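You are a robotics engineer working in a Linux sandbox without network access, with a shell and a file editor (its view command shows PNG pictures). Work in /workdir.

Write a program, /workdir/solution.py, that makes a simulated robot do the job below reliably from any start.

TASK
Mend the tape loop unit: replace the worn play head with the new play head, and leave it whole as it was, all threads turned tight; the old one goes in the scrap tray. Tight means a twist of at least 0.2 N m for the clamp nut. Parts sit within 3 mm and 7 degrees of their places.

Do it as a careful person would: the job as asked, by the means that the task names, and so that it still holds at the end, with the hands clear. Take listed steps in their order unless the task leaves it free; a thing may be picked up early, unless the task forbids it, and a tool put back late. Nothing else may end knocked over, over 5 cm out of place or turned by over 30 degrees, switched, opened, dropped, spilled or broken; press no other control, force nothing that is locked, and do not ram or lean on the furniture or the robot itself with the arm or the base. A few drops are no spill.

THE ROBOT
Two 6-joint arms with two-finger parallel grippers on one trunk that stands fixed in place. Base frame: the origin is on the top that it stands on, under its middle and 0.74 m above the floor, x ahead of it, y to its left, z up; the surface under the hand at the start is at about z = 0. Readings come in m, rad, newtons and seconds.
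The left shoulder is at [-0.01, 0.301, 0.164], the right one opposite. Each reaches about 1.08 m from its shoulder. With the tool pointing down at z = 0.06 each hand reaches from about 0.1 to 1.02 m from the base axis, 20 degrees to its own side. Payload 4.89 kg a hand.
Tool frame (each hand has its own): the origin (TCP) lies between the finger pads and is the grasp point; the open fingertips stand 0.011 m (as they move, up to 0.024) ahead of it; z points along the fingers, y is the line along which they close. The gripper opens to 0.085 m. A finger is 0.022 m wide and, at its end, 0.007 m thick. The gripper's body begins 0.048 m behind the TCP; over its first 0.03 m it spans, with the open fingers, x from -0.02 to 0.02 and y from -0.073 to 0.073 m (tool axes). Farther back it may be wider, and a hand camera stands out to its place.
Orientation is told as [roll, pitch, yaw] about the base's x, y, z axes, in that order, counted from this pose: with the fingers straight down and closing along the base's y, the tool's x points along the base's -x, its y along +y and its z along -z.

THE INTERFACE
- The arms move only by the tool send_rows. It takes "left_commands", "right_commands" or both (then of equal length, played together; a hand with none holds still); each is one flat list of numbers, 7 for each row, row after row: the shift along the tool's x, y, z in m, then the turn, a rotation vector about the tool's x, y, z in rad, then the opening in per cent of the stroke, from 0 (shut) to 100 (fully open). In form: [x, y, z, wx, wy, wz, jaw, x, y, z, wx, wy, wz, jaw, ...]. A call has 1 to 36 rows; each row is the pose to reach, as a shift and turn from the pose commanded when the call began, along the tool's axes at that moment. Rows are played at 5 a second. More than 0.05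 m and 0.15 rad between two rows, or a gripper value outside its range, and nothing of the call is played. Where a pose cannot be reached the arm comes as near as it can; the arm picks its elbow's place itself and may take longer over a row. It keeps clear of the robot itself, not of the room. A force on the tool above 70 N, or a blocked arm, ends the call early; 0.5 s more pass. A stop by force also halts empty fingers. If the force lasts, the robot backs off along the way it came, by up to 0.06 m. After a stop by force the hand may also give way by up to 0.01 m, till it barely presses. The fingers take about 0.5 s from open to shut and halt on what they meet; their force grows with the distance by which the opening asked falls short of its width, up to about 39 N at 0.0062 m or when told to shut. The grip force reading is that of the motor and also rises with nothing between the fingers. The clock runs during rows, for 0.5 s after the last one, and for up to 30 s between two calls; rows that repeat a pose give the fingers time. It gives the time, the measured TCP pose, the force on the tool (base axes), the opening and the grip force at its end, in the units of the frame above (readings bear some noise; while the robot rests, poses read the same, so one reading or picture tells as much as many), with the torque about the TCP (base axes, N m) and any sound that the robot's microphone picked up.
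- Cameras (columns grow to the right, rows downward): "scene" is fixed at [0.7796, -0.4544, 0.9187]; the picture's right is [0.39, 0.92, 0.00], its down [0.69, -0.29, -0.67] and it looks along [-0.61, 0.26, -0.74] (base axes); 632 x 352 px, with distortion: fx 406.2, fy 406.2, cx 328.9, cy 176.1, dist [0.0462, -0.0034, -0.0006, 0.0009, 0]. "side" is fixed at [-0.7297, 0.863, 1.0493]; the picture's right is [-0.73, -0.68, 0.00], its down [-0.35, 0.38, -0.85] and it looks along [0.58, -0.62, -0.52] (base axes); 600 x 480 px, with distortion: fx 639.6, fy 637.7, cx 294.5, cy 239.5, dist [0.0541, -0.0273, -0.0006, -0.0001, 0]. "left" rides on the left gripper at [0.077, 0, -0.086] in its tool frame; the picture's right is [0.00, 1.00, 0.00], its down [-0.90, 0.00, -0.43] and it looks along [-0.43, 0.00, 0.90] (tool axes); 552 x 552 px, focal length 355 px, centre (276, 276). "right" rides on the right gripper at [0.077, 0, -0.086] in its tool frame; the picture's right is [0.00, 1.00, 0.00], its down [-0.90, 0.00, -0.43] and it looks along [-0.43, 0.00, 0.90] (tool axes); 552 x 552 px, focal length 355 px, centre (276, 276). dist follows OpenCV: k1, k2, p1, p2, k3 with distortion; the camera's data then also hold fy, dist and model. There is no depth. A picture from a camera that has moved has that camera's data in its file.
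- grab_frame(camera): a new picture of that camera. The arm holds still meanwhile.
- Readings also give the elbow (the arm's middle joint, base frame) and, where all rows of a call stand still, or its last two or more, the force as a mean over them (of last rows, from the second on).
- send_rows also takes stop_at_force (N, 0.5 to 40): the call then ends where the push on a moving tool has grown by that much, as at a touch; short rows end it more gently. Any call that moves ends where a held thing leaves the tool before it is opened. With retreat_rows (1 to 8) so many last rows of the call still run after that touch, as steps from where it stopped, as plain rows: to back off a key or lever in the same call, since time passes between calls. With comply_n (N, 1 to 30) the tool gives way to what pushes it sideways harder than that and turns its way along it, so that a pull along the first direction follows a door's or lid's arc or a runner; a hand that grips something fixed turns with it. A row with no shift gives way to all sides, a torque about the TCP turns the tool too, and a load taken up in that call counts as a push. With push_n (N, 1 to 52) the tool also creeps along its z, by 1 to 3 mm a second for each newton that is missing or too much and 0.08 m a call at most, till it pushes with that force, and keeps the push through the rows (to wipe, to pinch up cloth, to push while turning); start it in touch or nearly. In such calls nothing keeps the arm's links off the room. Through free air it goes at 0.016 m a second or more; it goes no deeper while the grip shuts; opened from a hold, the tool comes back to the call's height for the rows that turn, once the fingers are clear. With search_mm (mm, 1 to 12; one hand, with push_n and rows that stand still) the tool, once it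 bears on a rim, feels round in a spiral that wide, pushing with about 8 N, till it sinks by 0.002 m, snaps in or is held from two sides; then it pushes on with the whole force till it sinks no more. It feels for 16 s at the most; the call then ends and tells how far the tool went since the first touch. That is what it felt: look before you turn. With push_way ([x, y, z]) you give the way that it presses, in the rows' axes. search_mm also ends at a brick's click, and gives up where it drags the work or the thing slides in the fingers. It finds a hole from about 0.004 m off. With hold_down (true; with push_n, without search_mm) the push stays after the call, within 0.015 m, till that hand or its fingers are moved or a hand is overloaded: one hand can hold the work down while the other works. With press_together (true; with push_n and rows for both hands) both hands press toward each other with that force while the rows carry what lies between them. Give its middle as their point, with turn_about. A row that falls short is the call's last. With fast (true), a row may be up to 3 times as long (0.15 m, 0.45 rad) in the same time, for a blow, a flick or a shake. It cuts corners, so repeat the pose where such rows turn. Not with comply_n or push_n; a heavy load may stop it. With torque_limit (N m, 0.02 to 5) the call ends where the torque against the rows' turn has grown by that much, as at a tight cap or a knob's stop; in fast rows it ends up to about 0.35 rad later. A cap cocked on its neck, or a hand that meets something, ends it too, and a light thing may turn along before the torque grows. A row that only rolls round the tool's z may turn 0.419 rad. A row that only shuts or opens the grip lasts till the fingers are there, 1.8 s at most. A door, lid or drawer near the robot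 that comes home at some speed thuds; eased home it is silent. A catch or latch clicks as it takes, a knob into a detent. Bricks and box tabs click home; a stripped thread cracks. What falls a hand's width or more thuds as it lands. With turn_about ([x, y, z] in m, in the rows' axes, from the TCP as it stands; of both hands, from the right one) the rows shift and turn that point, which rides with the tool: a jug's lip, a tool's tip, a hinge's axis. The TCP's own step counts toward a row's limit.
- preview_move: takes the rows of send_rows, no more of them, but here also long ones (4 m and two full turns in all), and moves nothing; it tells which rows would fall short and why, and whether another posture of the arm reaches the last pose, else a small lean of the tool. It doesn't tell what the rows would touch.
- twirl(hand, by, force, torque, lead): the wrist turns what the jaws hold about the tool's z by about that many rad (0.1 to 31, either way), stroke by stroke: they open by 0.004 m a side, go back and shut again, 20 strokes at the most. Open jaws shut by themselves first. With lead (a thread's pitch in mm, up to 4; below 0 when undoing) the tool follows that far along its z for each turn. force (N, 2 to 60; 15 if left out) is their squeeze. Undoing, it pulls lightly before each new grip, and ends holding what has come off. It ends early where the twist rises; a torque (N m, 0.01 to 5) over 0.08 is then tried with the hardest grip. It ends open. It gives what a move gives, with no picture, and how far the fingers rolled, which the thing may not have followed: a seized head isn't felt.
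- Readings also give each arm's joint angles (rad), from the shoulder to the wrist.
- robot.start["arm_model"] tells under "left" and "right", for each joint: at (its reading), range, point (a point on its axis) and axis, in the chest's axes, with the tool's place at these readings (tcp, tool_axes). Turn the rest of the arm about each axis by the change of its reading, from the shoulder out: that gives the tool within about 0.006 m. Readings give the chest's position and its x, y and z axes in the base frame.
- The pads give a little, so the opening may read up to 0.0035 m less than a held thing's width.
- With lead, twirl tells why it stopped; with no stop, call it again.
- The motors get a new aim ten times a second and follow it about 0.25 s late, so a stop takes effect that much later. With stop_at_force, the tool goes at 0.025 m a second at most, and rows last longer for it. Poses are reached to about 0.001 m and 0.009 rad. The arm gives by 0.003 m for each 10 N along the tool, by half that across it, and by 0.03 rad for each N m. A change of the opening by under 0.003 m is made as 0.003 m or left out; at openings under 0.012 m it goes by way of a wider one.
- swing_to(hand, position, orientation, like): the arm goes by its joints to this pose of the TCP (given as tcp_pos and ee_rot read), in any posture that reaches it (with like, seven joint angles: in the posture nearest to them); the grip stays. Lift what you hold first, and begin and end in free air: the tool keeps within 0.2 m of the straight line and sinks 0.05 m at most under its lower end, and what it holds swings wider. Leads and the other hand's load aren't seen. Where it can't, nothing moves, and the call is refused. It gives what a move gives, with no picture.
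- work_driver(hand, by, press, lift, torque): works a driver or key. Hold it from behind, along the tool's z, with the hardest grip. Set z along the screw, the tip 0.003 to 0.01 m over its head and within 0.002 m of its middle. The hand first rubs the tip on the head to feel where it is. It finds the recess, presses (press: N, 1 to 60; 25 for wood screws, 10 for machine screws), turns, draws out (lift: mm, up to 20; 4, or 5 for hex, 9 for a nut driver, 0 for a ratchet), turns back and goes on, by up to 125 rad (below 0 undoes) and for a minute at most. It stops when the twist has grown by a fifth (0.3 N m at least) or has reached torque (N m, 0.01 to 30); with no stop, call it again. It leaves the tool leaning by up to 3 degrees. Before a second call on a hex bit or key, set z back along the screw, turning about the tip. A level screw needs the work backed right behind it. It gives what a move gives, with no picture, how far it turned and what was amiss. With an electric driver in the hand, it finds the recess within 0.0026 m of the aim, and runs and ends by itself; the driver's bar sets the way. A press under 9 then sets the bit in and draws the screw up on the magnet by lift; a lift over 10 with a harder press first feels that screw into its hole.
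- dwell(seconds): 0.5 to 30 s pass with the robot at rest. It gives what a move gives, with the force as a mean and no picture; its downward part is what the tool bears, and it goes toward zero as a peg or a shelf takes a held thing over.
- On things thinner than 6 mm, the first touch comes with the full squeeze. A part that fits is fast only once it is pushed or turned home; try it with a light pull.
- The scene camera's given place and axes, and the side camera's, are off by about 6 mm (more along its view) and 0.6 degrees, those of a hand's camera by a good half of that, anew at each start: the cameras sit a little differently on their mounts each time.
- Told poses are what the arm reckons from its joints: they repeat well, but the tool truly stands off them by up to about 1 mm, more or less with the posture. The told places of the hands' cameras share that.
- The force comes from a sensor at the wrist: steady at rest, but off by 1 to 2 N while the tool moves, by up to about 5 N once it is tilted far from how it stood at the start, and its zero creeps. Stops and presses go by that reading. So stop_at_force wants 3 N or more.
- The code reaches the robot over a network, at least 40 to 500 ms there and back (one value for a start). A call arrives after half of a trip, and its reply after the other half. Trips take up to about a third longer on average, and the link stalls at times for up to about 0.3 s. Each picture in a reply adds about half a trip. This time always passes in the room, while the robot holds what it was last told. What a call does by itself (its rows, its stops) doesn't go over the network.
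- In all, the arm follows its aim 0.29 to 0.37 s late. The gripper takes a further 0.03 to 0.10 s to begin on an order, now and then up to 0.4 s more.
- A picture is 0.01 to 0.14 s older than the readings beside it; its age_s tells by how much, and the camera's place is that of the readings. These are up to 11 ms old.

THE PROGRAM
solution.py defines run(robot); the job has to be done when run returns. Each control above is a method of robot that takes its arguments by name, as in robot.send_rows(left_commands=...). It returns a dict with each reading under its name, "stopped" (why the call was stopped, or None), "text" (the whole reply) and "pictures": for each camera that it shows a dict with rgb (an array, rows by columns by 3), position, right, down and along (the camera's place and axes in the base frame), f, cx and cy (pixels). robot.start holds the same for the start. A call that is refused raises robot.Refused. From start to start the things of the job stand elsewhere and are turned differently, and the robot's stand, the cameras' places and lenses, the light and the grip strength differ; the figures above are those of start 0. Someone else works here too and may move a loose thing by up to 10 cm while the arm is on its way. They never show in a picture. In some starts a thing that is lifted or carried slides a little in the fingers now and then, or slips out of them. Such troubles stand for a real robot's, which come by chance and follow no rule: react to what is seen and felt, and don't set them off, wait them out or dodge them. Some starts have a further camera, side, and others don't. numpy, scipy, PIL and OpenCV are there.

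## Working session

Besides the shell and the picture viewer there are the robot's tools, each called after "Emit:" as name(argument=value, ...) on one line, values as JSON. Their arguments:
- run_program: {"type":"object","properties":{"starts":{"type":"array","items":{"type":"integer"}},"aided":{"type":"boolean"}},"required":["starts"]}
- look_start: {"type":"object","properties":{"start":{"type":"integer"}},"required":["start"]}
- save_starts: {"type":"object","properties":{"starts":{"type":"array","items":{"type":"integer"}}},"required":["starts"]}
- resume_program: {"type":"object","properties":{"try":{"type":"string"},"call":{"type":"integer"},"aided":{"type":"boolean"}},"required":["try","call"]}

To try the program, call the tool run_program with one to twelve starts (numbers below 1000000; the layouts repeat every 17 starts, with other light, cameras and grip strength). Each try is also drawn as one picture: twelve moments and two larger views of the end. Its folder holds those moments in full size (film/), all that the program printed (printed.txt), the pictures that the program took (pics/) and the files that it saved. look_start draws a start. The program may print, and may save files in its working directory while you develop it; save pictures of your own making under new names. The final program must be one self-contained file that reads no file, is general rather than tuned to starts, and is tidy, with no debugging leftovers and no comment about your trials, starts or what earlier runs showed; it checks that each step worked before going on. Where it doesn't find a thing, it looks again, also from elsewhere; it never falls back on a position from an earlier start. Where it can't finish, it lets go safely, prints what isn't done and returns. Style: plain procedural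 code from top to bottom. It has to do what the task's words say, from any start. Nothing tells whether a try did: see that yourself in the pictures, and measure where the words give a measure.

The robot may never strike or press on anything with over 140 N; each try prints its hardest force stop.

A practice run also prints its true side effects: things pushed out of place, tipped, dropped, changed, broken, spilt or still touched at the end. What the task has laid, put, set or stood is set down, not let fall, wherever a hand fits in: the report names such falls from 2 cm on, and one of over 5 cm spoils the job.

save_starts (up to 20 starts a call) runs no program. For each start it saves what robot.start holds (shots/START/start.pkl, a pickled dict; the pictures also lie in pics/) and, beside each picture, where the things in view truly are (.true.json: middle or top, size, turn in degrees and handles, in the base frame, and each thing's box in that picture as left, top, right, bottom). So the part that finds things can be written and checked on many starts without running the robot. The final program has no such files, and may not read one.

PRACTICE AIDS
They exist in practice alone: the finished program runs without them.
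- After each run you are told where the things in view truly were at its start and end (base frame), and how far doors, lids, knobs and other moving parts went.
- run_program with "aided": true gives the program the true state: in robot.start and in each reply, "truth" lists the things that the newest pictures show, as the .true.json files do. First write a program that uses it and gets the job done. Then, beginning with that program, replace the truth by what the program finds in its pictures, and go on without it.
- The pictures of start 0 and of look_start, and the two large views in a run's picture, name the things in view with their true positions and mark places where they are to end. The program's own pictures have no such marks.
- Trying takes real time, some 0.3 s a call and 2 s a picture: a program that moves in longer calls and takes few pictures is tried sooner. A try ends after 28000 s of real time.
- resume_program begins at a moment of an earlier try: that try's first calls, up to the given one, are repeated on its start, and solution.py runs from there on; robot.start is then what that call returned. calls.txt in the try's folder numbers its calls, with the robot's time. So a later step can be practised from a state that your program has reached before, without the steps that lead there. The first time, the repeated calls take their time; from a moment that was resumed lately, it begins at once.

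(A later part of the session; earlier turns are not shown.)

Emit:
run_program(starts=[301,302,303,304,305,306,307,308,309,310,311,312])

```text
start 301: the program ran to its end; ended at 902 s after 469 calls; force stops 0; side effects: none; picture: runs/050_start301/film.png
truly, at the start (base frame, m): tape loop unit middle [0.225, 0.099, 0.066], turned -94.0 degrees; new play head middle [0.216, 0.437, 0.027], turned 150.0 degrees; head cover middle [0.213, 0.1, 0.105], turned -94.0 degrees; echo scrap top [0.227, -0.185, 0.004], turned -89.0 degrees; echo leaflet middle [0.517, 0.029, 0.133], turned -98.0 degrees; purple mini plug middle [0.549, 0.607, 0.014], turned -90.0 degrees; red mini plug middle [0.549, 0.639, 0.014], turned -90.0 degrees; green mini plug middle [0.549, 0.671, 0.014], turned -90.0 degrees; purple mini lead middle [0.395, 0.607, 0.011]; orange mini plug middle [0.549, 0.703, 0.014], turned -90.0 degrees; red mini lead middle [0.395, 0.639, 0.011]; left lead board middle [0.395, 0.655, 0.004], turned -90.0 degrees; green mini lead middle [0.395, 0.671, 0.011]; orange mini lead middle [0.395, 0.703, 0.011]
truly, at the end (base frame, m): tape loop unit middle [0.224, 0.099, 0.066], turned -94.0 degrees; head cover middle [0.213, 0.1, 0.105], turned -94.0 degrees; worn play head middle [0.225, -0.187, 0.019], turned -89.0 degrees; echo scrap top [0.227, -0.185, 0.004], turned -89.0 degrees; spare head pad middle [0.231, 0.417, 0.006], turned -69.0 degrees

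start 302: the program ran to its end; ended at 1042 s after 497 calls; force stops 0; side effects: none; picture: runs/050_start302/film.png
truly, at the start (base frame, m): tape loop unit middle [0.161, 0.075, 0.066], turned -85.0 degrees; new play head middle [0.2, 0.312, 0.027], turned -49.0 degrees; head cover middle [0.149, 0.074, 0.105], turned -85.0 degrees; echo scrap top [0.235, -0.214, 0.004], turned -69.0 degrees; echo leaflet middle [0.464, 0.12, 0.133], turned -99.0 degrees; purple mini plug middle [0.548, 0.557, 0.014], turned -90.0 degrees; red mini plug middle [0.548, 0.589, 0.014], turned -90.0 degrees; green mini plug middle [0.548, 0.621, 0.014], turned -90.0 degrees; purple mini lead middle [0.395, 0.557, 0.011]; red mini lead middle [0.395, 0.589, 0.011]; orange mini plug middle [0.548, 0.653, 0.014], turned -90.0 degrees; green mini lead middle [0.395, 0.621, 0.011]; left lead board middle [0.395, 0.605, 0.004], turned -90.0 degrees; orange mini lead middle [0.395, 0.653, 0.011]
truly, at the end (base frame, m): tape loop unit middle [0.161, 0.075, 0.066], turned -85.0 degrees; new play head middle [0.152, 0.038, 0.091], turned -86.0 degrees; head cover middle [0.149, 0.074, 0.105], turned -85.0 degrees; worn play head middle [0.232, -0.213, 0.019], turned -70.0 degrees; echo scrap top [0.235, -0.214, 0.004], turned -69.0 degrees; echo leaflet middle [0.464, 0.12, 0.133], turned -99.0 degrees; spare head pad middle [0.23, 0.34, 0.006], turned -90.0 degrees

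start 303: the program ran to its end; ended at 933 s after 481 calls; force stops 0; side effects: none; picture: runs/050_start303/film.png
truly, at the start (base frame, m): tape loop unit middle [0.184, 0.076, 0.066], turned -103.0 degrees; new play head middle [0.244, 0.344, 0.015], turned -164.0 degrees; head cover middle [0.172, 0.079, 0.105], turned -103.0 degrees; echo scrap top [0.236, -0.191, 0.004], turned -123.0 degrees; echo leaflet middle [0.495, 0.074, 0.133], turned -96.0 degrees; purple mini plug middle [0.548, 0.607, 0.014], turned -90.0 degrees; purple mini lead middle [0.395, 0.607, 0.011]; red mini plug middle [0.548, 0.639, 0.014], turned -90.0 degrees; red mini lead middle [0.395, 0.639, 0.011]; spare head pad middle [0.238, 0.391, 0.006], turned -93.0 degrees; green mini plug middle [0.548, 0.671, 0.014], turned -90.0 degrees; left lead board middle [0.395, 0.655, 0.004], turned -90.0 degrees; green mini lead middle [0.395, 0.671, 0.011]; orange mini plug middle [0.548, 0.703, 0.014], turned -90.0 degrees; purple mini plug middle [0.242, 0.607, 0.014], turned 90.0 degrees; orange mini lead middle [0.395, 0.703, 0.011]
truly, at the end (base frame, m): tape loop unit middle [0.184, 0.076, 0.066], turned -103.0 degrees; new play head middle [0.164, 0.044, 0.091], turned -103.0 degrees; head cover middle [0.172, 0.079, 0.105], turned -103.0 degrees; worn play head middle [0.235, -0.188, 0.019], turned -122.0 degrees; echo scrap top [0.236, -0.191, 0.004], turned -123.0 degrees; spare head pad middle [0.238, 0.391, 0.006], turned -93.0 degrees; echo leaflet middle [0.495, 0.074, 0.133], turned -96.0 degrees

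start 304: the program ran to its end; ended at 898 s after 467 calls; force stops 0; side effects: none; picture: runs/050_start304/film.png
truly, at the start (base frame, m): tape loop unit middle [0.225, 0.116, 0.066], turned -79.0 degrees; new play head middle [0.261, 0.415, 0.009], turned 97.0 degrees; head cover middle [0.213, 0.113, 0.105], turned -79.0 degrees; echo scrap top [0.264, -0.169, 0.004], turned -92.0 degrees; echo leaflet middle [0.506, 0.101, 0.133], turned -90.0 degrees; purple mini plug middle [0.549, 0.607, 0.014], turned -90.0 degrees; red mini plug middle [0.549, 0.639, 0.014], turned -90.0 degrees; green mini plug middle [0.549, 0.671, 0.014], turned -90.0 degrees; purple mini lead middle [0.395, 0.607, 0.011]; red mini lead middle [0.395, 0.639, 0.011]; orange mini plug middle [0.549, 0.703, 0.014], turned -90.0 degrees; green mini lead middle [0.395, 0.671, 0.011]; left lead board middle [0.395, 0.655, 0.004], turned -90.0 degrees; orange mini lead middle [0.395, 0.703, 0.011]
truly, at the end (base frame, m): tape loop unit middle [0.224, 0.116, 0.066], turned -79.0 degrees; head cover middle [0.213, 0.113, 0.105], turned -79.0 degrees; worn play head middle [0.263, -0.17, 0.019], turned -92.0 degrees; echo scrap top [0.264, -0.169, 0.004], turned -92.0 degrees; echo leaflet middle [0.506, 0.101, 0.133], turned -90.0 degrees; spare head pad middle [0.208, 0.389, 0.006], turned -76.0 degrees

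start 305: the program ran to its end; ended at 885 s after 468 calls; force stops 0; side effects: none; picture: runs/050_start305/film.png
truly, at the start (base frame, m): tape loop unit middle [0.214, 0.049, 0.066], turned -90.0 degrees; new play head middle [0.282, 0.32, 0.009], turned 80.0 degrees; head cover middle [0.202, 0.049, 0.105], turned -90.0 degrees; echo scrap top [0.225, -0.268, 0.004], turned -110.0 degrees; echo leaflet middle [0.488, 0.035, 0.133], turned -107.0 degrees; purple mini plug middle [0.548, 0.507, 0.014], turned -90.0 degrees; purple mini lead middle [0.395, 0.507, 0.011]
truly, at the end (base frame, m): tape loop unit middle [0.214, 0.049, 0.066], turned -90.0 degrees; new play head middle [0.202, 0.012, 0.091], turned -89.0 degrees; head cover middle [0.202, 0.049, 0.105], turned -90.0 degrees; worn play head middle [0.223, -0.265, 0.019], turned -110.0 degrees; echo scrap top [0.225, -0.268, 0.004], turned -110.0 degrees; spare head pad middle [0.224, 0.331, 0.006], turned -99.0 degrees; purple mini lead middle [0.395, 0.507, 0.011]

start 306: the program ran to its end; ended at 1089 s after 594 calls; force stops 0; side effects: none; picture: runs/050_start306/film.png
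truly, at the start (base frame, m): tape loop unit middle [0.196, -0.108, 0.066], turned -86.0 degrees; new play head middle [0.16, 0.183, 0.011], turned -86.0 degrees; head cover middle [0.184, -0.109, 0.105], turned -86.0 degrees; echo scrap top [0.24, -0.363, 0.004], turned -89.0 degrees; echo leaflet middle [0.463, -0.039, 0.133], turned -94.0 degrees; red kids t-shirt middle [0.452, -0.618, 0.044], its own corners (two of the hem, then the upper outer ends) [[0.446, -0.558, 0.01], [0.46, -0.619, 0.006], [0.349, -0.661, 0.005], [0.534, -0.571, 0.005]], the middle of its top edge [0.422, -0.663, 0.009], 16% lying open; merch bin middle [0.44, -0.613, 0.043], turned -90.0 degrees; spare head pad middle [0.22, 0.2, 0.006], turned -83.0 degrees
truly, at the end (base frame, m): tape loop unit middle [0.196, -0.108, 0.066], turned -86.0 degrees; new play head middle [0.187, -0.145, 0.091], turned -86.0 degrees; head cover middle [0.184, -0.109, 0.105], turned -86.0 degrees; worn play head middle [0.238, -0.362, 0.019], turned -89.0 degrees; echo scrap top [0.24, -0.363, 0.004], turned -89.0 degrees; purple mini lead middle [0.395, 0.407, 0.011]; red mini lead middle [0.395, 0.439, 0.011]; purple mini plug middle [0.242, 0.407, 0.014], turned 90.0 degrees; green mini lead middle [0.395, 0.471, 0.011]; left lead board middle [0.395, 0.455, 0.004], turned -90.0 degrees; red mini plug middle [0.242, 0.439, 0.014], turned 90.0 degrees; green mini plug middle [0.242, 0.471, 0.014], turned 90.0 degrees; orange mini lead middle [0.395, 0.503, 0.011]
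Trying again, as the new head slipped out of the fingers.
Trying again, as the fingers did not close on the new head.

start 307: the program ran to its end; ended at 1082 s after 575 calls; force stops 0; side effects: none; picture: runs/050_start307/film.png
truly, at the start (base frame, m): tape loop unit middle [0.216, 0.124, 0.066], turned -90.0 degrees; new play head middle [0.219, 0.33, 0.009], turned 7.0 degrees; head cover middle [0.204, 0.124, 0.105], turned -90.0 degrees; echo scrap top [0.205, -0.172, 0.004], turned -63.0 degrees; echo leaflet middle [0.469, 0.101, 0.133], turned -80.0 degrees; purple mini plug middle [0.549, 0.607, 0.014], turned -90.0 degrees; purple mini lead middle [0.395, 0.607, 0.011]; red mini plug middle [0.549, 0.639, 0.014], turned -90.0 degrees; red mini lead middle [0.395, 0.639, 0.011]; green mini plug middle [0.549, 0.671, 0.014], turned -90.0 degrees; left lead board middle [0.395, 0.655, 0.004], turned -90.0 degrees; green mini lead middle [0.395, 0.671, 0.011]; orange mini plug middle [0.549, 0.703, 0.014], turned -90.0 degrees; spare head pad middle [0.216, 0.392, 0.006], turned -86.0 degrees; orange mini lead middle [0.395, 0.703, 0.011]
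truly, at the end (base frame, m): tape loop unit middle [0.216, 0.124, 0.066], turned -90.0 degrees; new play head middle [0.204, 0.088, 0.091], turned -89.0 degrees; head cover middle [0.204, 0.124, 0.105], turned -89.0 degrees; worn play head middle [0.206, -0.17, 0.019], turned -153.0 degrees; echo scrap top [0.205, -0.172, 0.004], turned -63.0 degrees; echo leaflet middle [0.469, 0.101, 0.133], turned -80.0 degrees; spare head pad middle [0.216, 0.392, 0.006], turned -86.0 degrees

start 308: the program ran to its end; ended at 961 s after 473 calls; force stops 0; side effects: none; picture: runs/050_start308/film.png
truly, at the start (base frame, m): tape loop unit middle [0.177, 0.099, 0.066], turned -92.0 degrees; new play head middle [0.196, 0.325, 0.027], turned -113.0 degrees; head cover middle [0.165, 0.099, 0.105], turned -92.0 degrees; echo scrap top [0.158, -0.247, 0.004], turned -104.0 degrees; echo leaflet middle [0.44, -0.031, 0.133], turned -77.0 degrees; purple mini plug middle [0.499, 0.557, 0.014], turned -90.0 degrees; red mini plug middle [0.499, 0.589, 0.014], turned -90.0 degrees; purple mini lead middle [0.345, 0.557, 0.011]; red mini lead middle [0.345, 0.589, 0.011]; green mini plug middle [0.499, 0.621, 0.014], turned -90.0 degrees; left lead board middle [0.345, 0.605, 0.004], turned -90.0 degrees; green mini lead middle [0.345, 0.621, 0.011]; orange mini plug middle [0.499, 0.653, 0.014], turned -90.0 degrees; orange mini lead middle [0.345, 0.653, 0.011]
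truly, at the end (base frame, m): tape loop unit middle [0.177, 0.099, 0.066], turned -92.0 degrees; new play head middle [0.164, 0.063, 0.091], turned -92.0 degrees; head cover middle [0.165, 0.099, 0.105], turned -92.0 degrees; worn play head middle [0.156, -0.248, 0.019], turned -104.0 degrees; echo scrap top [0.158, -0.247, 0.004], turned -104.0 degrees

start 309: the program ran to its end; ended at 1004 s after 531 calls; force stops 0; side effects: none; picture: runs/050_start309/film.png
truly, at the start (base frame, m): tape loop unit middle [0.157, 0.052, 0.066], turned -88.0 degrees; new play head middle [0.236, 0.359, 0.009], turned 158.0 degrees; head cover middle [0.145, 0.052, 0.105], turned -88.0 degrees; echo scrap top [0.217, -0.296, 0.004], turned -84.0 degrees; echo leaflet middle [0.466, -0.059, 0.133], turned -84.0 degrees; purple mini plug middle [0.548, 0.507, 0.014], turned -90.0 degrees; red mini plug middle [0.548, 0.539, 0.014], turned -90.0 degrees; green mini plug middle [0.548, 0.571, 0.014], turned -90.0 degrees; orange mini plug middle [0.548, 0.603, 0.014], turned -90.0 degrees; purple mini lead middle [0.395, 0.507, 0.011]
truly, at the end (base frame, m): tape loop unit middle [0.157, 0.052, 0.066], turned -88.0 degrees; new play head middle [0.146, 0.016, 0.091], turned -88.0 degrees; head cover middle [0.145, 0.052, 0.105], turned -87.0 degrees; worn play head middle [0.215, -0.296, 0.019], turned -84.0 degrees; echo scrap top [0.217, -0.296, 0.004], turned -84.0 degrees; spare head pad middle [0.214, 0.298, 0.006], turned -114.0 degrees; purple mini lead middle [0.395, 0.507, 0.011]
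Trying again, as the new head slipped out of the fingers.

start 310: the program ran to its end; ended at 891 s after 480 calls; force stops 0; side effects: none; picture: runs/050_start310/film.png
truly, at the start (base frame, m): tape loop unit middle [0.218, 0.125, 0.066], turned -86.0 degrees; new play head middle [0.273, 0.375, 0.015], turned -28.0 degrees; head cover middle [0.206, 0.124, 0.105], turned -86.0 degrees; echo scrap top [0.242, -0.211, 0.004], turned -59.0 degrees; echo leaflet middle [0.492, 0.104, 0.133], turned -96.0 degrees; purple mini lead middle [0.395, 0.607, 0.011]; purple mini plug middle [0.548, 0.607, 0.014], turned -90.0 degrees; red mini lead middle [0.395, 0.639, 0.011]; red mini plug middle [0.548, 0.639, 0.014], turned -90.0 degrees; green mini lead middle [0.395, 0.671, 0.011]; left lead board middle [0.395, 0.655, 0.004], turned -90.0 degrees; green mini plug middle [0.548, 0.671, 0.014], turned -90.0 degrees; orange mini lead middle [0.395, 0.703, 0.011]
truly, at the end (base frame, m): tape loop unit middle [0.218, 0.125, 0.066], turned -86.0 degrees; head cover middle [0.206, 0.124, 0.105], turned -86.0 degrees; worn play head middle [0.241, -0.208, 0.019], turned -149.0 degrees; echo scrap top [0.242, -0.211, 0.004], turned -59.0 degrees; echo leaflet middle [0.492, 0.104, 0.133], turned -96.0 degrees; spare head pad middle [0.225, 0.393, 0.006], turned -93.0 degrees

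start 311: the program ran to its end; ended at 1115 s after 512 calls; force stops 0; side effects: none; picture: runs/050_start311/film.png
truly, at the start (base frame, m): tape loop unit middle [0.215, 0.029, 0.066], turned -108.0 degrees; new play head middle [0.279, 0.333, 0.015], turned -112.0 degrees; head cover middle [0.203, 0.033, 0.105], turned -108.0 degrees; echo scrap top [0.247, -0.288, 0.004], turned -69.0 degrees; echo leaflet middle [0.495, -0.013, 0.133], turned -98.0 degrees; purple mini plug middle [0.549, 0.507, 0.014], turned -90.0 degrees; red kids t-shirt middle [0.452, -0.518, 0.044], its own corners (two of the hem, then the upper outer ends) [[0.446, -0.458, 0.01], [0.46, -0.519, 0.006], [0.349, -0.561, 0.005], [0.534, -0.471, 0.005]], the middle of its top edge [0.422, -0.563, 0.009], 16% lying open; merch bin middle [0.44, -0.513, 0.043], turned -90.0 degrees; red mini plug middle [0.549, 0.539, 0.014], turned -90.0 degrees; scrap tray middle [0.247, -0.288, 0.011], turned -69.0 degrees; purple mini lead middle [0.395, 0.507, 0.011]; green mini plug middle [0.549, 0.571, 0.014], turned -90.0 degrees; spare head pad middle [0.233, 0.302, 0.006], turned -87.0 degrees; red mini lead middle [0.395, 0.539, 0.011]
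truly, at the end (base frame, m): tape loop unit middle [0.214, 0.029, 0.066], turned -108.0 degrees; new play head middle [0.192, -0.002, 0.091], turned -108.0 degrees; head cover middle [0.203, 0.033, 0.105], turned -108.0 degrees; worn play head middle [0.245, -0.289, 0.019], turned -69.0 degrees; echo scrap top [0.247, -0.288, 0.004], turned -69.0 degrees; spare head pad middle [0.233, 0.302, 0.006], turned -87.0 degrees; purple mini lead middle [0.395, 0.507, 0.011]
Trying again, as the cover did not snap home.

start 312: the program ran to its end; ended at 1163 s after 507 calls; force stops 0; side effects: none; picture: runs/050_start312/film.png
truly, at the start (base frame, m): tape loop unit middle [0.227, 0.074, 0.066], turned -100.0 degrees; new play head middle [0.248, 0.341, 0.015], turned -122.0 degrees; head cover middle [0.215, 0.076, 0.105], turned -100.0 degrees; echo scrap top [0.256, -0.192, 0.004], turned -77.0 degrees; echo leaflet middle [0.518, 0.111, 0.133], turned -80.0 degrees; red kids t-shirt middle [0.452, -0.418, 0.044], its own corners (two of the hem, then the upper outer ends) [[0.446, -0.358, 0.01], [0.46, -0.419, 0.006], [0.349, -0.461, 0.005], [0.534, -0.371, 0.005]], the middle of its top edge [0.422, -0.463, 0.009], 16% lying open
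truly, at the end (base frame, m): tape loop unit middle [0.227, 0.074, 0.066], turned -100.0 degrees; new play head middle [0.209, 0.04, 0.091], turned -100.0 degrees; head cover middle [0.215, 0.076, 0.105], turned -100.0 degrees; worn play head middle [0.253, -0.191, 0.019], turned -77.0 degrees; echo scrap top [0.256, -0.192, 0.004], turned -77.0 degrees; echo leaflet middle [0.518, 0.111, 0.133], turned -80.0 degrees; spare head pad middle [0.236, 0.39, 0.006], turned -90.0 degrees
Trying again, as a move ended early: stopped in row 7 (left hand): the held thing left the tool; the commanded pose is now the measured one.
```

```bash
cd /workdir && cat dev/endpics.py && for s in 306 309 311 312; do echo == $s; cat runs/050_start$s/printed.txt; done; ls runs/050_start311; grep -n -i "snap\|click\|thud\|crack" runs/050_start311/calls.txt | head -30; tail -40 runs/050_start311/calls.txt | cut -c1-260
```

```text
# endpics.py run : the picture of the open unit after the last nut, for each start
import sys,glob,cv2,numpy as np,os
ims=[]
for d in sorted(glob.glob('/workdir/runs/%s_start*'%sys.argv[1])):
    fs=sorted(glob.glob(d+'/pics/*_left.png'),key=lambda f:int(os.path.basename(f).split('_')[0]))
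    if not fs: continue
    k=int(os.environ.get('K',4))
    im=cv2.imread(fs[-k])[::-1,::-1]; im=(255*(im/255)**.7).astype(np.uint8); im=np.ascontiguousarray(cv2.resize(im,(330,330),interpolation=cv2.INTER_AREA))
    cv2.putText(im,os.path.basename(d)+' '+os.path.basename(fs[-k])[:3],(3,14),0,.5,(255,255,0),1); ims.append(im)
while len(ims)%4: ims.append(ims[0]*0)
cv2.imwrite('/workdir/tmp/m.png',np.vstack([np.hstack(ims[i:i+4]) for i in range(0,len(ims),4)]))
== 306
Trying again, as the new head slipped out of the fingers.
Trying again, as the fingers did not close on the new head.
== 309
Trying again, as the new head slipped out of the fingers.
== 311
Trying again, as the cover did not snap home.
== 312
Trying again, as a move ended early: stopped in row 7 (left hand): the held thing left the tool; the commanded pose is now the measured one.
calls.txt
film
film.png
pics
printed.txt
solution.py
473 1017.9 s grab_frame
474 1020.0 s send_rows
475 1021.2 s send_rows
476 1024.2 s send_rows
477 1027.6 s send_rows
478 1028.8 s send_rows
479 1032.2 s send_rows
480 1033.4 s send_rows
481 1036.9 s send_rows
482 1038.2 s send_rows
483 1039.8 s send_rows
484 1041.0 s send_rows
485 1041.5 s preview_move
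486 1043.9 s send_rows
487 1044.3 s grab_frame
488 1045.9 s send_rows
489 1049.8 s send_rows
490 1051.8 s send_rows
491 1054.2 s send_rows
492 1058.2 s send_rows
493 1058.9 s preview_move
494 1060.7 s send_rows
495 1061.1 s grab_frame
496 1062.8 s send_rows
497 1070.4 s send_rows
498 1088.2 s send_rows
499 1089.4 s send_rows
500 1091.8 s send_rows
501 1093.8 s send_rows
502 1095.0 s send_rows
503 1095.4 s grab_frame
504 1097.3 s send_rows
505 1098.5 s send_rows
506 1101.2 s send_rows
507 1104.7 s send_rows
508 1105.9 s send_rows
509 1107.6 s send_rows
510 1108.8 s send_rows
511 1109.3 s preview_move
512 1114.5 s send_rows
```

```bash
cd /workdir && python3 dev/endpics.py 050; ls -la tmp/m.png
```

```text
-rw-r--r-- 1 agent agent 2057829 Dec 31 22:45 tmp/m.png
```

View /workdir/tmp/m.png

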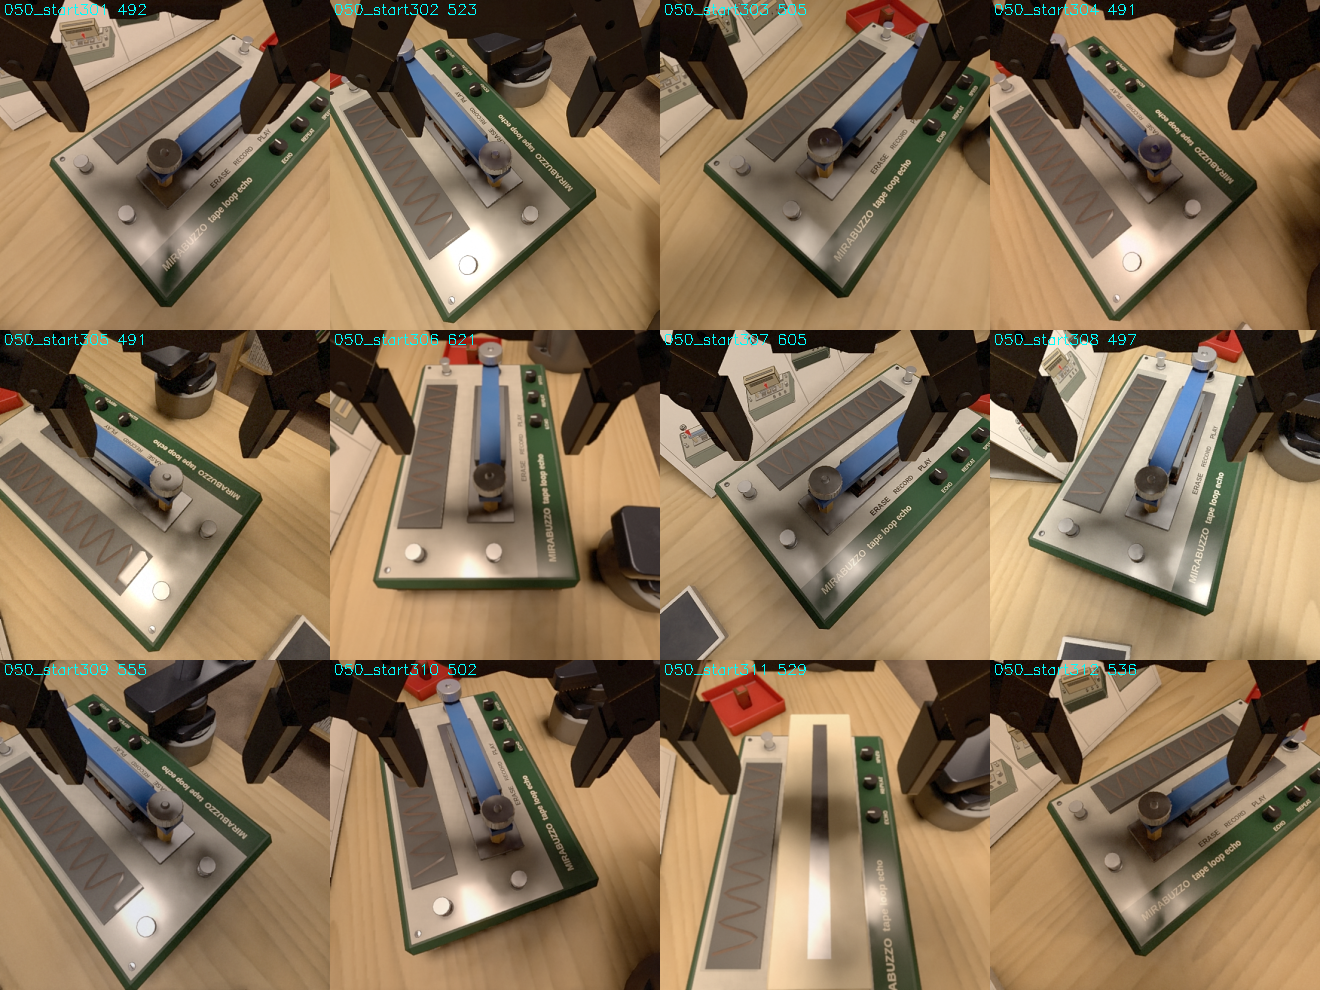

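View /workdir/runs/050_start311/film.png

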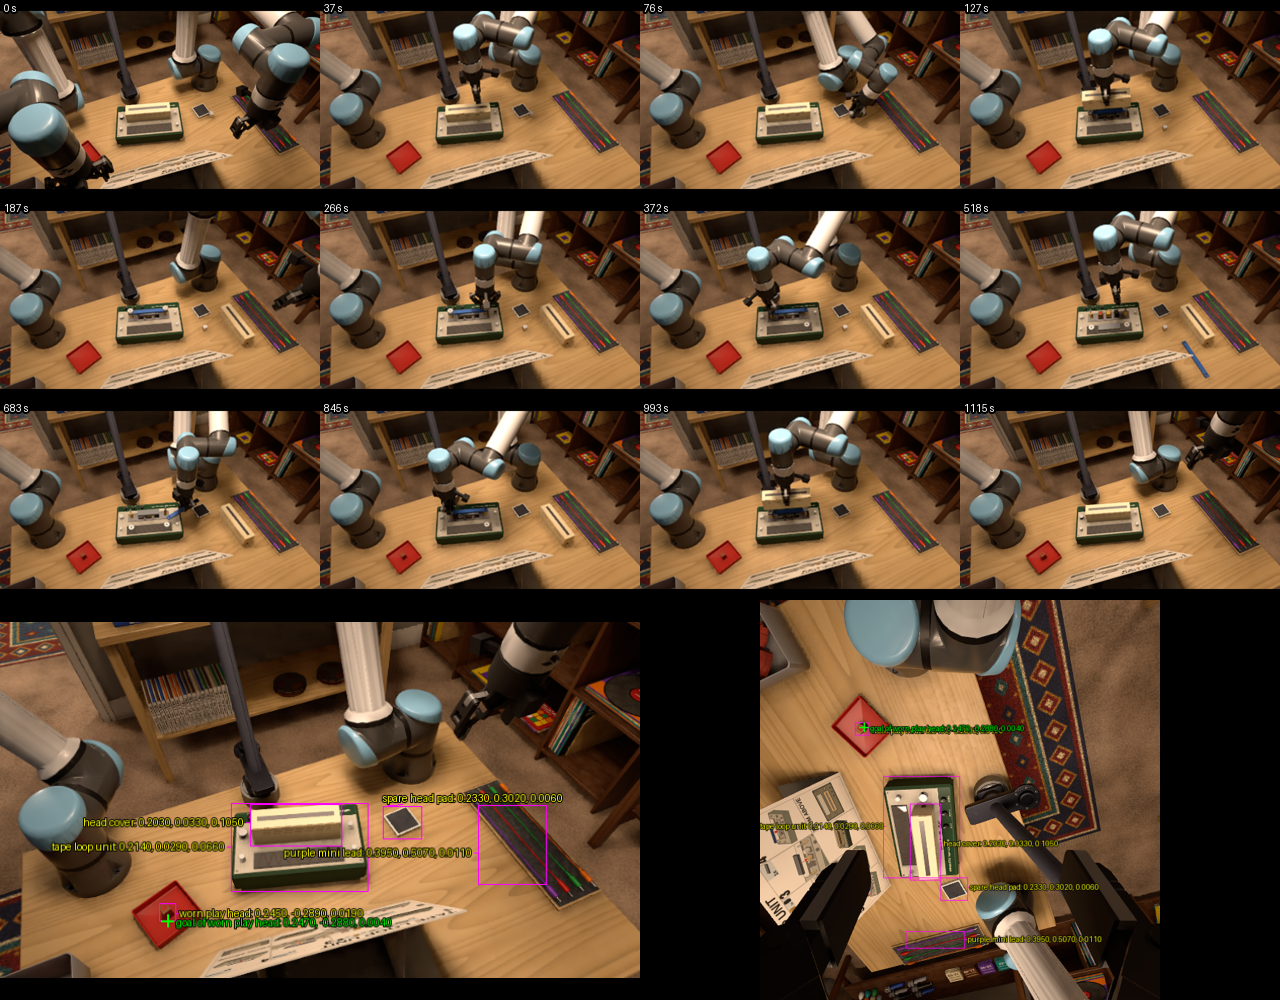

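```bash
cd /workdir && sed -n 455,512p runs/050_start311/calls.txt | awk '{printf "%s %s %s (%.1f)\n",$1,$2,$4,$2-p; p=$2}'; cat dev/mk.sh; cat dev/hook.py | head -80; cat dev/res2.py
```

```text
455 966.0 preview_move (966.0)
456 971.1 send_rows (5.1)
457 971.5 grab_frame (0.4)
458 973.2 send_rows (1.7)
459 977.1 send_rows (3.9)
460 979.4 send_rows (2.3)
461 981.6 send_rows (2.2)
462 982.2 preview_move (0.6)
463 990.4 send_rows (8.2)
464 993.4 send_rows (3.0)
465 993.7 grab_frame (0.3)
466 995.4 send_rows (1.7)
467 1003.2 send_rows (7.8)
468 1010.1 send_rows (6.9)
469 1011.3 send_rows (1.2)
470 1013.6 send_rows (2.3)
471 1015.7 send_rows (2.1)
472 1017.5 send_rows (1.8)
473 1017.9 grab_frame (0.4)
474 1020.0 send_rows (2.1)
475 1021.2 send_rows (1.2)
476 1024.2 send_rows (3.0)
477 1027.6 send_rows (3.4)
478 1028.8 send_rows (1.2)
479 1032.2 send_rows (3.4)
480 1033.4 send_rows (1.2)
481 1036.9 send_rows (3.5)
482 1038.2 send_rows (1.3)
483 1039.8 send_rows (1.6)
484 1041.0 send_rows (1.2)
485 1041.5 preview_move (0.5)
486 1043.9 send_rows (2.4)
487 1044.3 grab_frame (0.4)
488 1045.9 send_rows (1.6)
489 1049.8 send_rows (3.9)
490 1051.8 send_rows (2.0)
491 1054.2 send_rows (2.4)
492 1058.2 send_rows (4.0)
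493 1058.9 preview_move (0.7)
494 1060.7 send_rows (1.8)
495 1061.1 grab_frame (0.4)
496 1062.8 send_rows (1.7)
497 1070.4 send_rows (7.6)
498 1088.2 send_rows (17.8)
499 1089.4 send_rows (1.2)
500 1091.8 send_rows (2.4)
501 1093.8 send_rows (2.0)
502 1095.0 send_rows (1.2)
503 1095.4 grab_frame (0.4)
504 1097.3 send_rows (1.9)
505 1098.5 send_rows (1.2)
506 1101.2 send_rows (2.7)
507 1104.7 send_rows (3.5)
508 1105.9 send_rows (1.2)
509 1107.6 send_rows (1.7)
510 1108.8 send_rows (1.2)
511 1109.3 preview_move (0.5)
512 1114.5 send_rows (5.2)
#!/bin/sh
cd /workdir; cat dev/sol.py dev/hook.py $@ > solution.py; python3 -m py_compile solution.py


# ======================= DEV HOOK (not part of the final program)
import pickle as _pk, sys as _sys, time as _time, traceback as _tb
_log=open('log.txt','w',buffering=1)
def L(*a): print(*a,file=_log)
_D={'n':0,'pic':0,'truth':{},'t':0}
def _r(x,k=1000,d=1): return np.round(np.array(x,float)*k,d).tolist()
_TN={'cover':'head cover','left nut':'clamp nut','right nut':'clamp nut','bar':'clamp bar','shield':'head shield','worn head':'worn play head','new head':'new play head','unit':'tape loop unit','tray':'scrap tray','pad':'spare head pad','leaflet':'echo leaflet'}
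def _true(name,near):
    c=[t for t in _D.get('now',[]) if t['name']==_TN[name]]
    return min(c,key=lambda t:np.linalg.norm(np.array(t['centre'])-near)) if c else None
class _Proxy:
    def __init__(s,r): s.r=r; s.start=r.start; s.Refused=r.Refused
    def __getattr__(s,name):
        def call(**kw):
            _D['n']+=1
            who='<'.join([f.name for f in _tb.extract_stack()[-8:-1][::-1] if f.name not in('play','wrapped','retry','run','_run','<module>','call','main')][:3])
            try: rep=getattr(s.r,name)(**kw)
            except s.r.Refused as e: L(_D['n'],who,'REFUSED',str(e)[:200]); raise
            if name=='preview_move':
                if 'every row' not in rep['text']: L(_D['n'],'preview:',rep['text'].replace('\n',' ')[27:100])
                return rep
            if 'truth' in rep:
                _D['now']=rep['truth']; held=state.get('held'); cnt={}
                for t in rep['truth']:
                    if 'centre' not in t or 'lead' in t['name'] and 'board' not in t['name'] or 'plug' in t['name']: continue
                    k=t['name']
                    if k=='clamp nut':
                        old=_D.get('nuts',[])
                        if len(old)==2 and not(held and 'nut' in held[0]) and min(np.linalg.norm(np.array(o)-t['centre']) for o in old)>.0035: L('   !!MOVED nut',old,'->',t['centre'],t.get('tilt'))
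                        continue
                    o=_D['truth'].get(k)
                    if held and _TN[held[0]]==k: _D['truth'][k]=t; continue
                    if o is None: _D['truth'][k]=t
                    elif np.linalg.norm(np.array(o['centre'])-t['centre'])>.0035 or abs(o.get('tilt',0)-t.get('tilt',0))>5:
                        L('   !!MOVED',k,o['centre'],o.get('yaw'),o.get('tilt'),'->',t['centre'],t.get('yaw'),t.get('tilt')); _D['truth'][k]=t
                _D['nuts']=[t['centre'] for t in rep['truth'] if t['name']=='clamp nut']
            if name=='grab_frame':
                _D['pic']+=1; p=dict(rep['pictures'][kw['camera']]); img=p.pop('rgb')
                cv2.imwrite('v%03d.png'%_D['pic'],img[:,:,::-1])
                _pk.dump(dict(pic=p,truth=rep.get('truth',[]),width=float(reading('grip_width')),tcp=measured(),state={k:v for k,v in state.items() if k not in('robot','reply','near pictures','far pictures')},refs={k:[(v.get('n'),v['places'],v['hand']) for v in state.get(k,[])] for k in('near pictures','far pictures')},hand=here()),open('v%03d.pkl'%_D['pic'],'wb'))
                L(_D['n'],who,'PIC',_D['pic']); return rep
            sd=state.get('side','left'); n=len(kw.get(sd+'_commands',[]))//7
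            opt={k:v for k,v in kw.items() if 'commands' not in k}
            ex=[l for l in rep['text'].split('\n') if not l.startswith(('left_','right_','time','chest','left joints','right joints','head pan','truth'))]
            ih=''
            if state.get('held'):
                nm,off=state['held']; ro,pi,ya=rep['left_ee_rot']; T=frame(rep['left_tcp_pos'],ya,pi,ro)@DOWN
                c=apply(T@off,half_of(nm)*[0,0,1]); t=_true(nm,c)
                if t: ih='IH %s y%.0f t%s'%(_r((np.array(t['centre'])-c)@T[:3,:3],d=0),np.degrees(wrap(np.radians(t['yaw'])-yaw_of(T@off),PI/2)) if 'nut' not in nm else 0,t['tilt'])
            L(_D['n'],'t%.0f'%rep['time'],who,n,opt or '',_r(rep[sd+'_tcp_pos']),_r(rep[sd+'_ee_rot'][1:],1,2),'F',rep[sd+'_force'],'T',rep[sd+'_ft_torque'][2],'w',_r(rep[sd+'_grip_width']),ih,' '.join(ex)[:200])
            return rep
        return call
_find=find
def find(name,views,centre,radius,known=None):
    t0=_time.process_time(); q,shape,pose=_find(name,views,centre,radius,known)
    c=middle_of(name,pose) if name in SEATS else apply(pose,np.array([0,.012 if name=='unit' else 0,0])); t=_true(name,c)
    L('   FIND',name,'r',round(radius,3),'q %.2f'%q,shape,_r(pose[:3,3]),'%.1f'%np.degrees(yaw_of(pose)),('ERR %s %.1f tilt %s'%(_r(c[:2]-t['centre'][:2]),np.degrees(wrap(yaw_of(pose)-np.radians(t['yaw']),PI/2)),t['tilt'])) if t else '','%.1fs'%(_time.process_time()-t0))
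    return q,shape,pose
_fit=fit
def fit(views,edges,start,slack,reaches=(5,3,2,2),mount_slack=0.0):
    r=_fit(views,edges,start,slack,reaches,mount_slack)
    if _tb.extract_stack()[-2].name not in('find','<listcomp>') and not(len(edges)<80 and state['held']): L('   FIT',_tb.extract_stack()[-2].name,'q %.2f'%r[1],_r(to_twist(between(start,r[0]))))
    return r
_look=look
def look():
    v=_look(); v['n']=_D['pic']; return v
_fo=fit_outline
def fit_outline(name,views,votes,centre,radius):
    t0=_time.process_time(); pose,q=_fo(name,views,votes,centre,radius); c=middle_of(name,pose); t=_true(name,c)
    L('   OUTLINE',name,'r',radius,'q %.2f'%q,_r(c,d=0),'tilt %.0f'%np.degrees(np.arccos(abs(pose[2,2]))),('ERR %s tilt %s'%(_r(c-t['centre'],d=0),t['tilt'])) if t else '','%.1fs'%(_time.process_time()-t0))
    return pose,q
_lud=lies_upside_down
def lies_upside_down(name,grip):
    r=_lud(name,grip); t=_true(name,middle_of(name,where(name))); L('   PROBE',kind_of(name),'%s/t%s'%(r,t and t['tilt'])); return r
_gh=gap_height
def gap_height(name):
    r=_gh(name); t=_true(name,middle_of(name,where(name))); L('   GAP',r and round(r*1000,2),'t',t and t['tilt']); return r
_retry=retry
# res2.py run k 'code' : resume right before the k-th compare of a run, with the kept pictures embedded
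import sys,pickle,base64,zlib,re,subprocess,cv2
sys.argv,args=sys.argv[:1],sys.argv[1:]
from t16 import compares
run,k,code=args[0].replace('_','_start'),int(args[1]),args[2]
name,pics=compares(run)[k]; n=pics[0]
L=lambda n:pickle.load(open(f'/workdir/runs/{run}/v{n:03d}.pkl','rb'))
d=L(n)
call=[l.split()[0] for l in open(f'/workdir/runs/{run}/log.txt') if re.search(r'PIC %d$'%n,l)][0]
refs={key:[(cv2.imencode('.jpg',cv2.imread(f'/workdir/runs/{run}/v{m:03d}.png'),[cv2.IMWRITE_JPEG_QUALITY,96])[1].tobytes(),L(m)['pic'],L(m)['width'],pl,h,m) for m,pl,h in v] for key,v in d['refs'].items()}
blob=base64.b64encode(zlib.compress(pickle.dumps((d['state'],refs)))).decode()
open('/workdir/tmp/x.py','w').write(f'''
import base64,zlib
def _run(robot):
    st,refs=_pk.loads(zlib.decompress(base64.b64decode("{blob}")))
    state.update(st,robot=robot); state.setdefault('tried',[])
    for key,v in refs.items(): state[key]=[dict(make_view(dict(p,rgb=cv2.imdecode(np.frombuffer(j,np.uint8),1)[:,:,::-1]),w),places=pl,hand=h,n=m) for j,p,w,pl,h,m in v]
    _D['n']={call}; _D['pic']={n}
    state['reply']=robot.dwell(seconds=0.5)
    try: {code}
    except Trouble as e: print('Stopped',e)
''')
subprocess.run(['sh','/workdir/dev/mk.sh','/workdir/tmp/x.py']); print('resume',run,'call',call,name)
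```

```bash
cd /workdir && ls runs | sed 's/_start.*//' | uniq -c | tail -25; ls runs/048_start241; grep -h -i "snap" runs/048_start24*/printed.txt | cut -c1-400 | head -20
```

```text
      8 026
      8 027
      6 028
      6 029
     10 030
     12 031
      1 032
      8 033
      1 034
      1 035
      1 036
      1 037
      1 038
      1 039
     12 040
      1 041
      1 042
      8 043
      1 044
      1 045
      8 046
      1 047
     10 048
      1 049
     12 050
calls.txt
film
film.png
log.txt
pics
printed.txt
solution.py
v001.pkl
v001.png
v002.pkl
v002.png
v003.pkl
v003.png
v004.pkl
v004.png
v005.pkl
v005.png
v006.pkl
v006.png
v007.pkl
v007.png
v008.pkl
v008.png
v009.pkl
v009.png
v010.pkl
v010.png
v011.pkl
v011.png
v012.pkl
v012.png
v013.pkl
v013.png
v014.pkl
v014.png
v015.pkl
v015.png
v016.pkl
v016.png
v017.pkl
v017.png
v018.pkl
v018.png
v019.pkl
v019.png
v020.pkl
v020.png
v021.pkl
v021.png
v022.pkl
v022.png
v023.pkl
v023.png
v024.pkl
v024.png
v025.pkl
v025.png
v026.pkl
v026.png
v027.pkl
v027.png
v028.pkl
v028.png
v029.pkl
v029.png
v030.pkl
v030.png
v031.pkl
v031.png
v032.pkl
v032.png
v033.pkl
v033.png
v034.pkl
v034.png
v035.pkl
v035.png
v036.pkl
v036.png
v037.pkl
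v037.png
v038.pkl
v038.png
v039.pkl
v039.png
v040.pkl
v040.png
v041.pkl
v041.png
v042.pkl
v042.png
v043.pkl
v043.png
v044.pkl
v044.png
v045.pkl
v045.png
v046.pkl
v046.png
v047.pkl
v047.png
v048.pkl
v048.png
v049.pkl
v049.png
v050.pkl
v050.png
v051.pkl
v051.png
v052.pkl
v052.png
v053.pkl
v053.png
v054.pkl
v054.png
v055.pkl
v055.png
v056.pkl
v056.png
v057.pkl
v057.png
v058.pkl
v058.png
v059.pkl
v059.png
v060.pkl
v060.png
v061.pkl
v061.png
v062.pkl
v062.png
v063.pkl
v063.png
v064.pkl
v064.png
v065.pkl
v065.png
v066.pkl
v066.png
v067.pkl
v067.png
v068.pkl
v068.png
v069.pkl
v069.png
v070.pkl
v070.png
v071.pkl
v071.png
v072.pkl
v072.png
v073.pkl
v073.png
v074.pkl
v074.png
v075.pkl
v075.png
v076.pkl
v076.png
v077.pkl
v077.png
v078.pkl
v078.png
v079.pkl
v079.png
v080.pkl
v080.png
v081.pkl
v081.png
v082.pkl
v082.png
v083.pkl
v083.png
v084.pkl
v084.png
v085.pkl
v085.png
v086.pkl
v086.png
v087.pkl
v087.png
v088.pkl
v088.png
v089.pkl
v089.png
v090.pkl
v090.png
v091.pkl
v091.png
v092.pkl
v092.png
v093.pkl
v093.png
v094.pkl
v094.png
v095.pkl
v095.png
v096.pkl
v096.png
v097.pkl
v097.png
v098.pkl
v098.png
v099.pkl
v099.png
v100.pkl
v100.png
v101.pkl
v101.png
v102.pkl
v102.png
v103.pkl
v103.png
v104.pkl
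v104.png
v105.pkl
v105.png
v106.pkl
v106.png
v107.pkl
v107.png
v108.pkl
v108.png
v109.pkl
v109.png
v110.pkl
v110.png
v111.pkl
v111.png
v112.pkl
v112.png
v113.pkl
v113.png
v114.pkl
v114.png
v115.pkl
v115.png
v116.pkl
v116.png
v117.pkl
v117.png
v118.pkl
v118.png
v119.pkl
v119.png
v120.pkl
v120.png
v121.pkl
v121.png
v122.pkl
v122.png
v123.pkl
v123.png
v124.pkl
v124.png
v125.pkl
v125.png
v126.pkl
v126.png
v127.pkl
v127.png
v128.pkl
v128.png
v129.pkl
v129.png
v130.pkl
v130.png
v131.pkl
v131.png
v132.pkl
v132.png
v133.pkl
v133.png
v134.pkl
v134.png
v135.pkl
v135.png
v136.pkl
v136.png
v137.pkl
v137.png
v138.pkl
v138.png
v139.pkl
v139.png
v140.pkl
v140.png
v141.pkl
v141.png
v142.pkl
v142.png
v143.pkl
v143.png
v144.pkl
v144.png
v145.pkl
v145.png
v146.pkl
v146.png
v147.pkl
v147.png
v148.pkl
v148.png
v149.pkl
v149.png
v150.pkl
v150.png
v151.pkl
v151.png
v152.pkl
v152.png
v153.pkl
v153.png
v154.pkl
v154.png
v155.pkl
v155.png
v156.pkl
v156.png
v157.pkl
v157.png
v158.pkl
v158.png
v159.pkl
v159.png
v160.pkl
v160.png
v161.pkl
v161.png
v162.pkl
v162.png
v163.pkl
v163.png
v164.pkl
v164.png
v165.pkl
v165.png
v166.pkl
v166.png
v167.pkl
v167.png
v168.pkl
v168.png
v169.pkl
v169.png
v170.pkl
v170.png
v171.pkl
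v171.png
v172.pkl
v172.png
v173.pkl
v173.png
v174.pkl
v174.png
v175.pkl
v175.png
v176.pkl
v176.png
v177.pkl
v177.png
v178.pkl
v178.png
v179.pkl
v179.png
v180.pkl
v180.png
v181.pkl
v181.png
v182.pkl
v182.png
v183.pkl
v183.png
v184.pkl
v184.png
v185.pkl
v185.png
v186.pkl
v186.png
v187.pkl
v187.png
v188.pkl
v188.png
v189.pkl
v189.png
v190.pkl
v190.png
v191.pkl
v191.png
v192.pkl
v192.png
v193.pkl
v193.png
v194.pkl
v194.png
v195.pkl
v195.png
v196.pkl
v196.png
v197.pkl
v197.png
v198.pkl
v198.png
v199.pkl
v199.png
v200.pkl
v200.png
v201.pkl
v201.png
v202.pkl
v202.png
v203.pkl
v203.png
v204.pkl
v204.png
v205.pkl
v205.png
v206.pkl
v206.png
v207.pkl
v207.png
v208.pkl
v208.png
v209.pkl
v209.png
v210.pkl
v210.png
v211.pkl
v211.png
v212.pkl
v212.png
v213.pkl
v213.png
v214.pkl
v214.png
v215.pkl
v215.png
v216.pkl
v216.png
v217.pkl
v217.png
v218.pkl
v218.png
v219.pkl
v219.png
v220.pkl
v220.png
v221.pkl
v221.png
v222.pkl
v222.png
v223.pkl
v223.png
v224.pkl
v224.png
v225.pkl
v225.png
v226.pkl
v226.png
v227.pkl
v227.png
v228.pkl
v228.png
v229.pkl
v229.png
```

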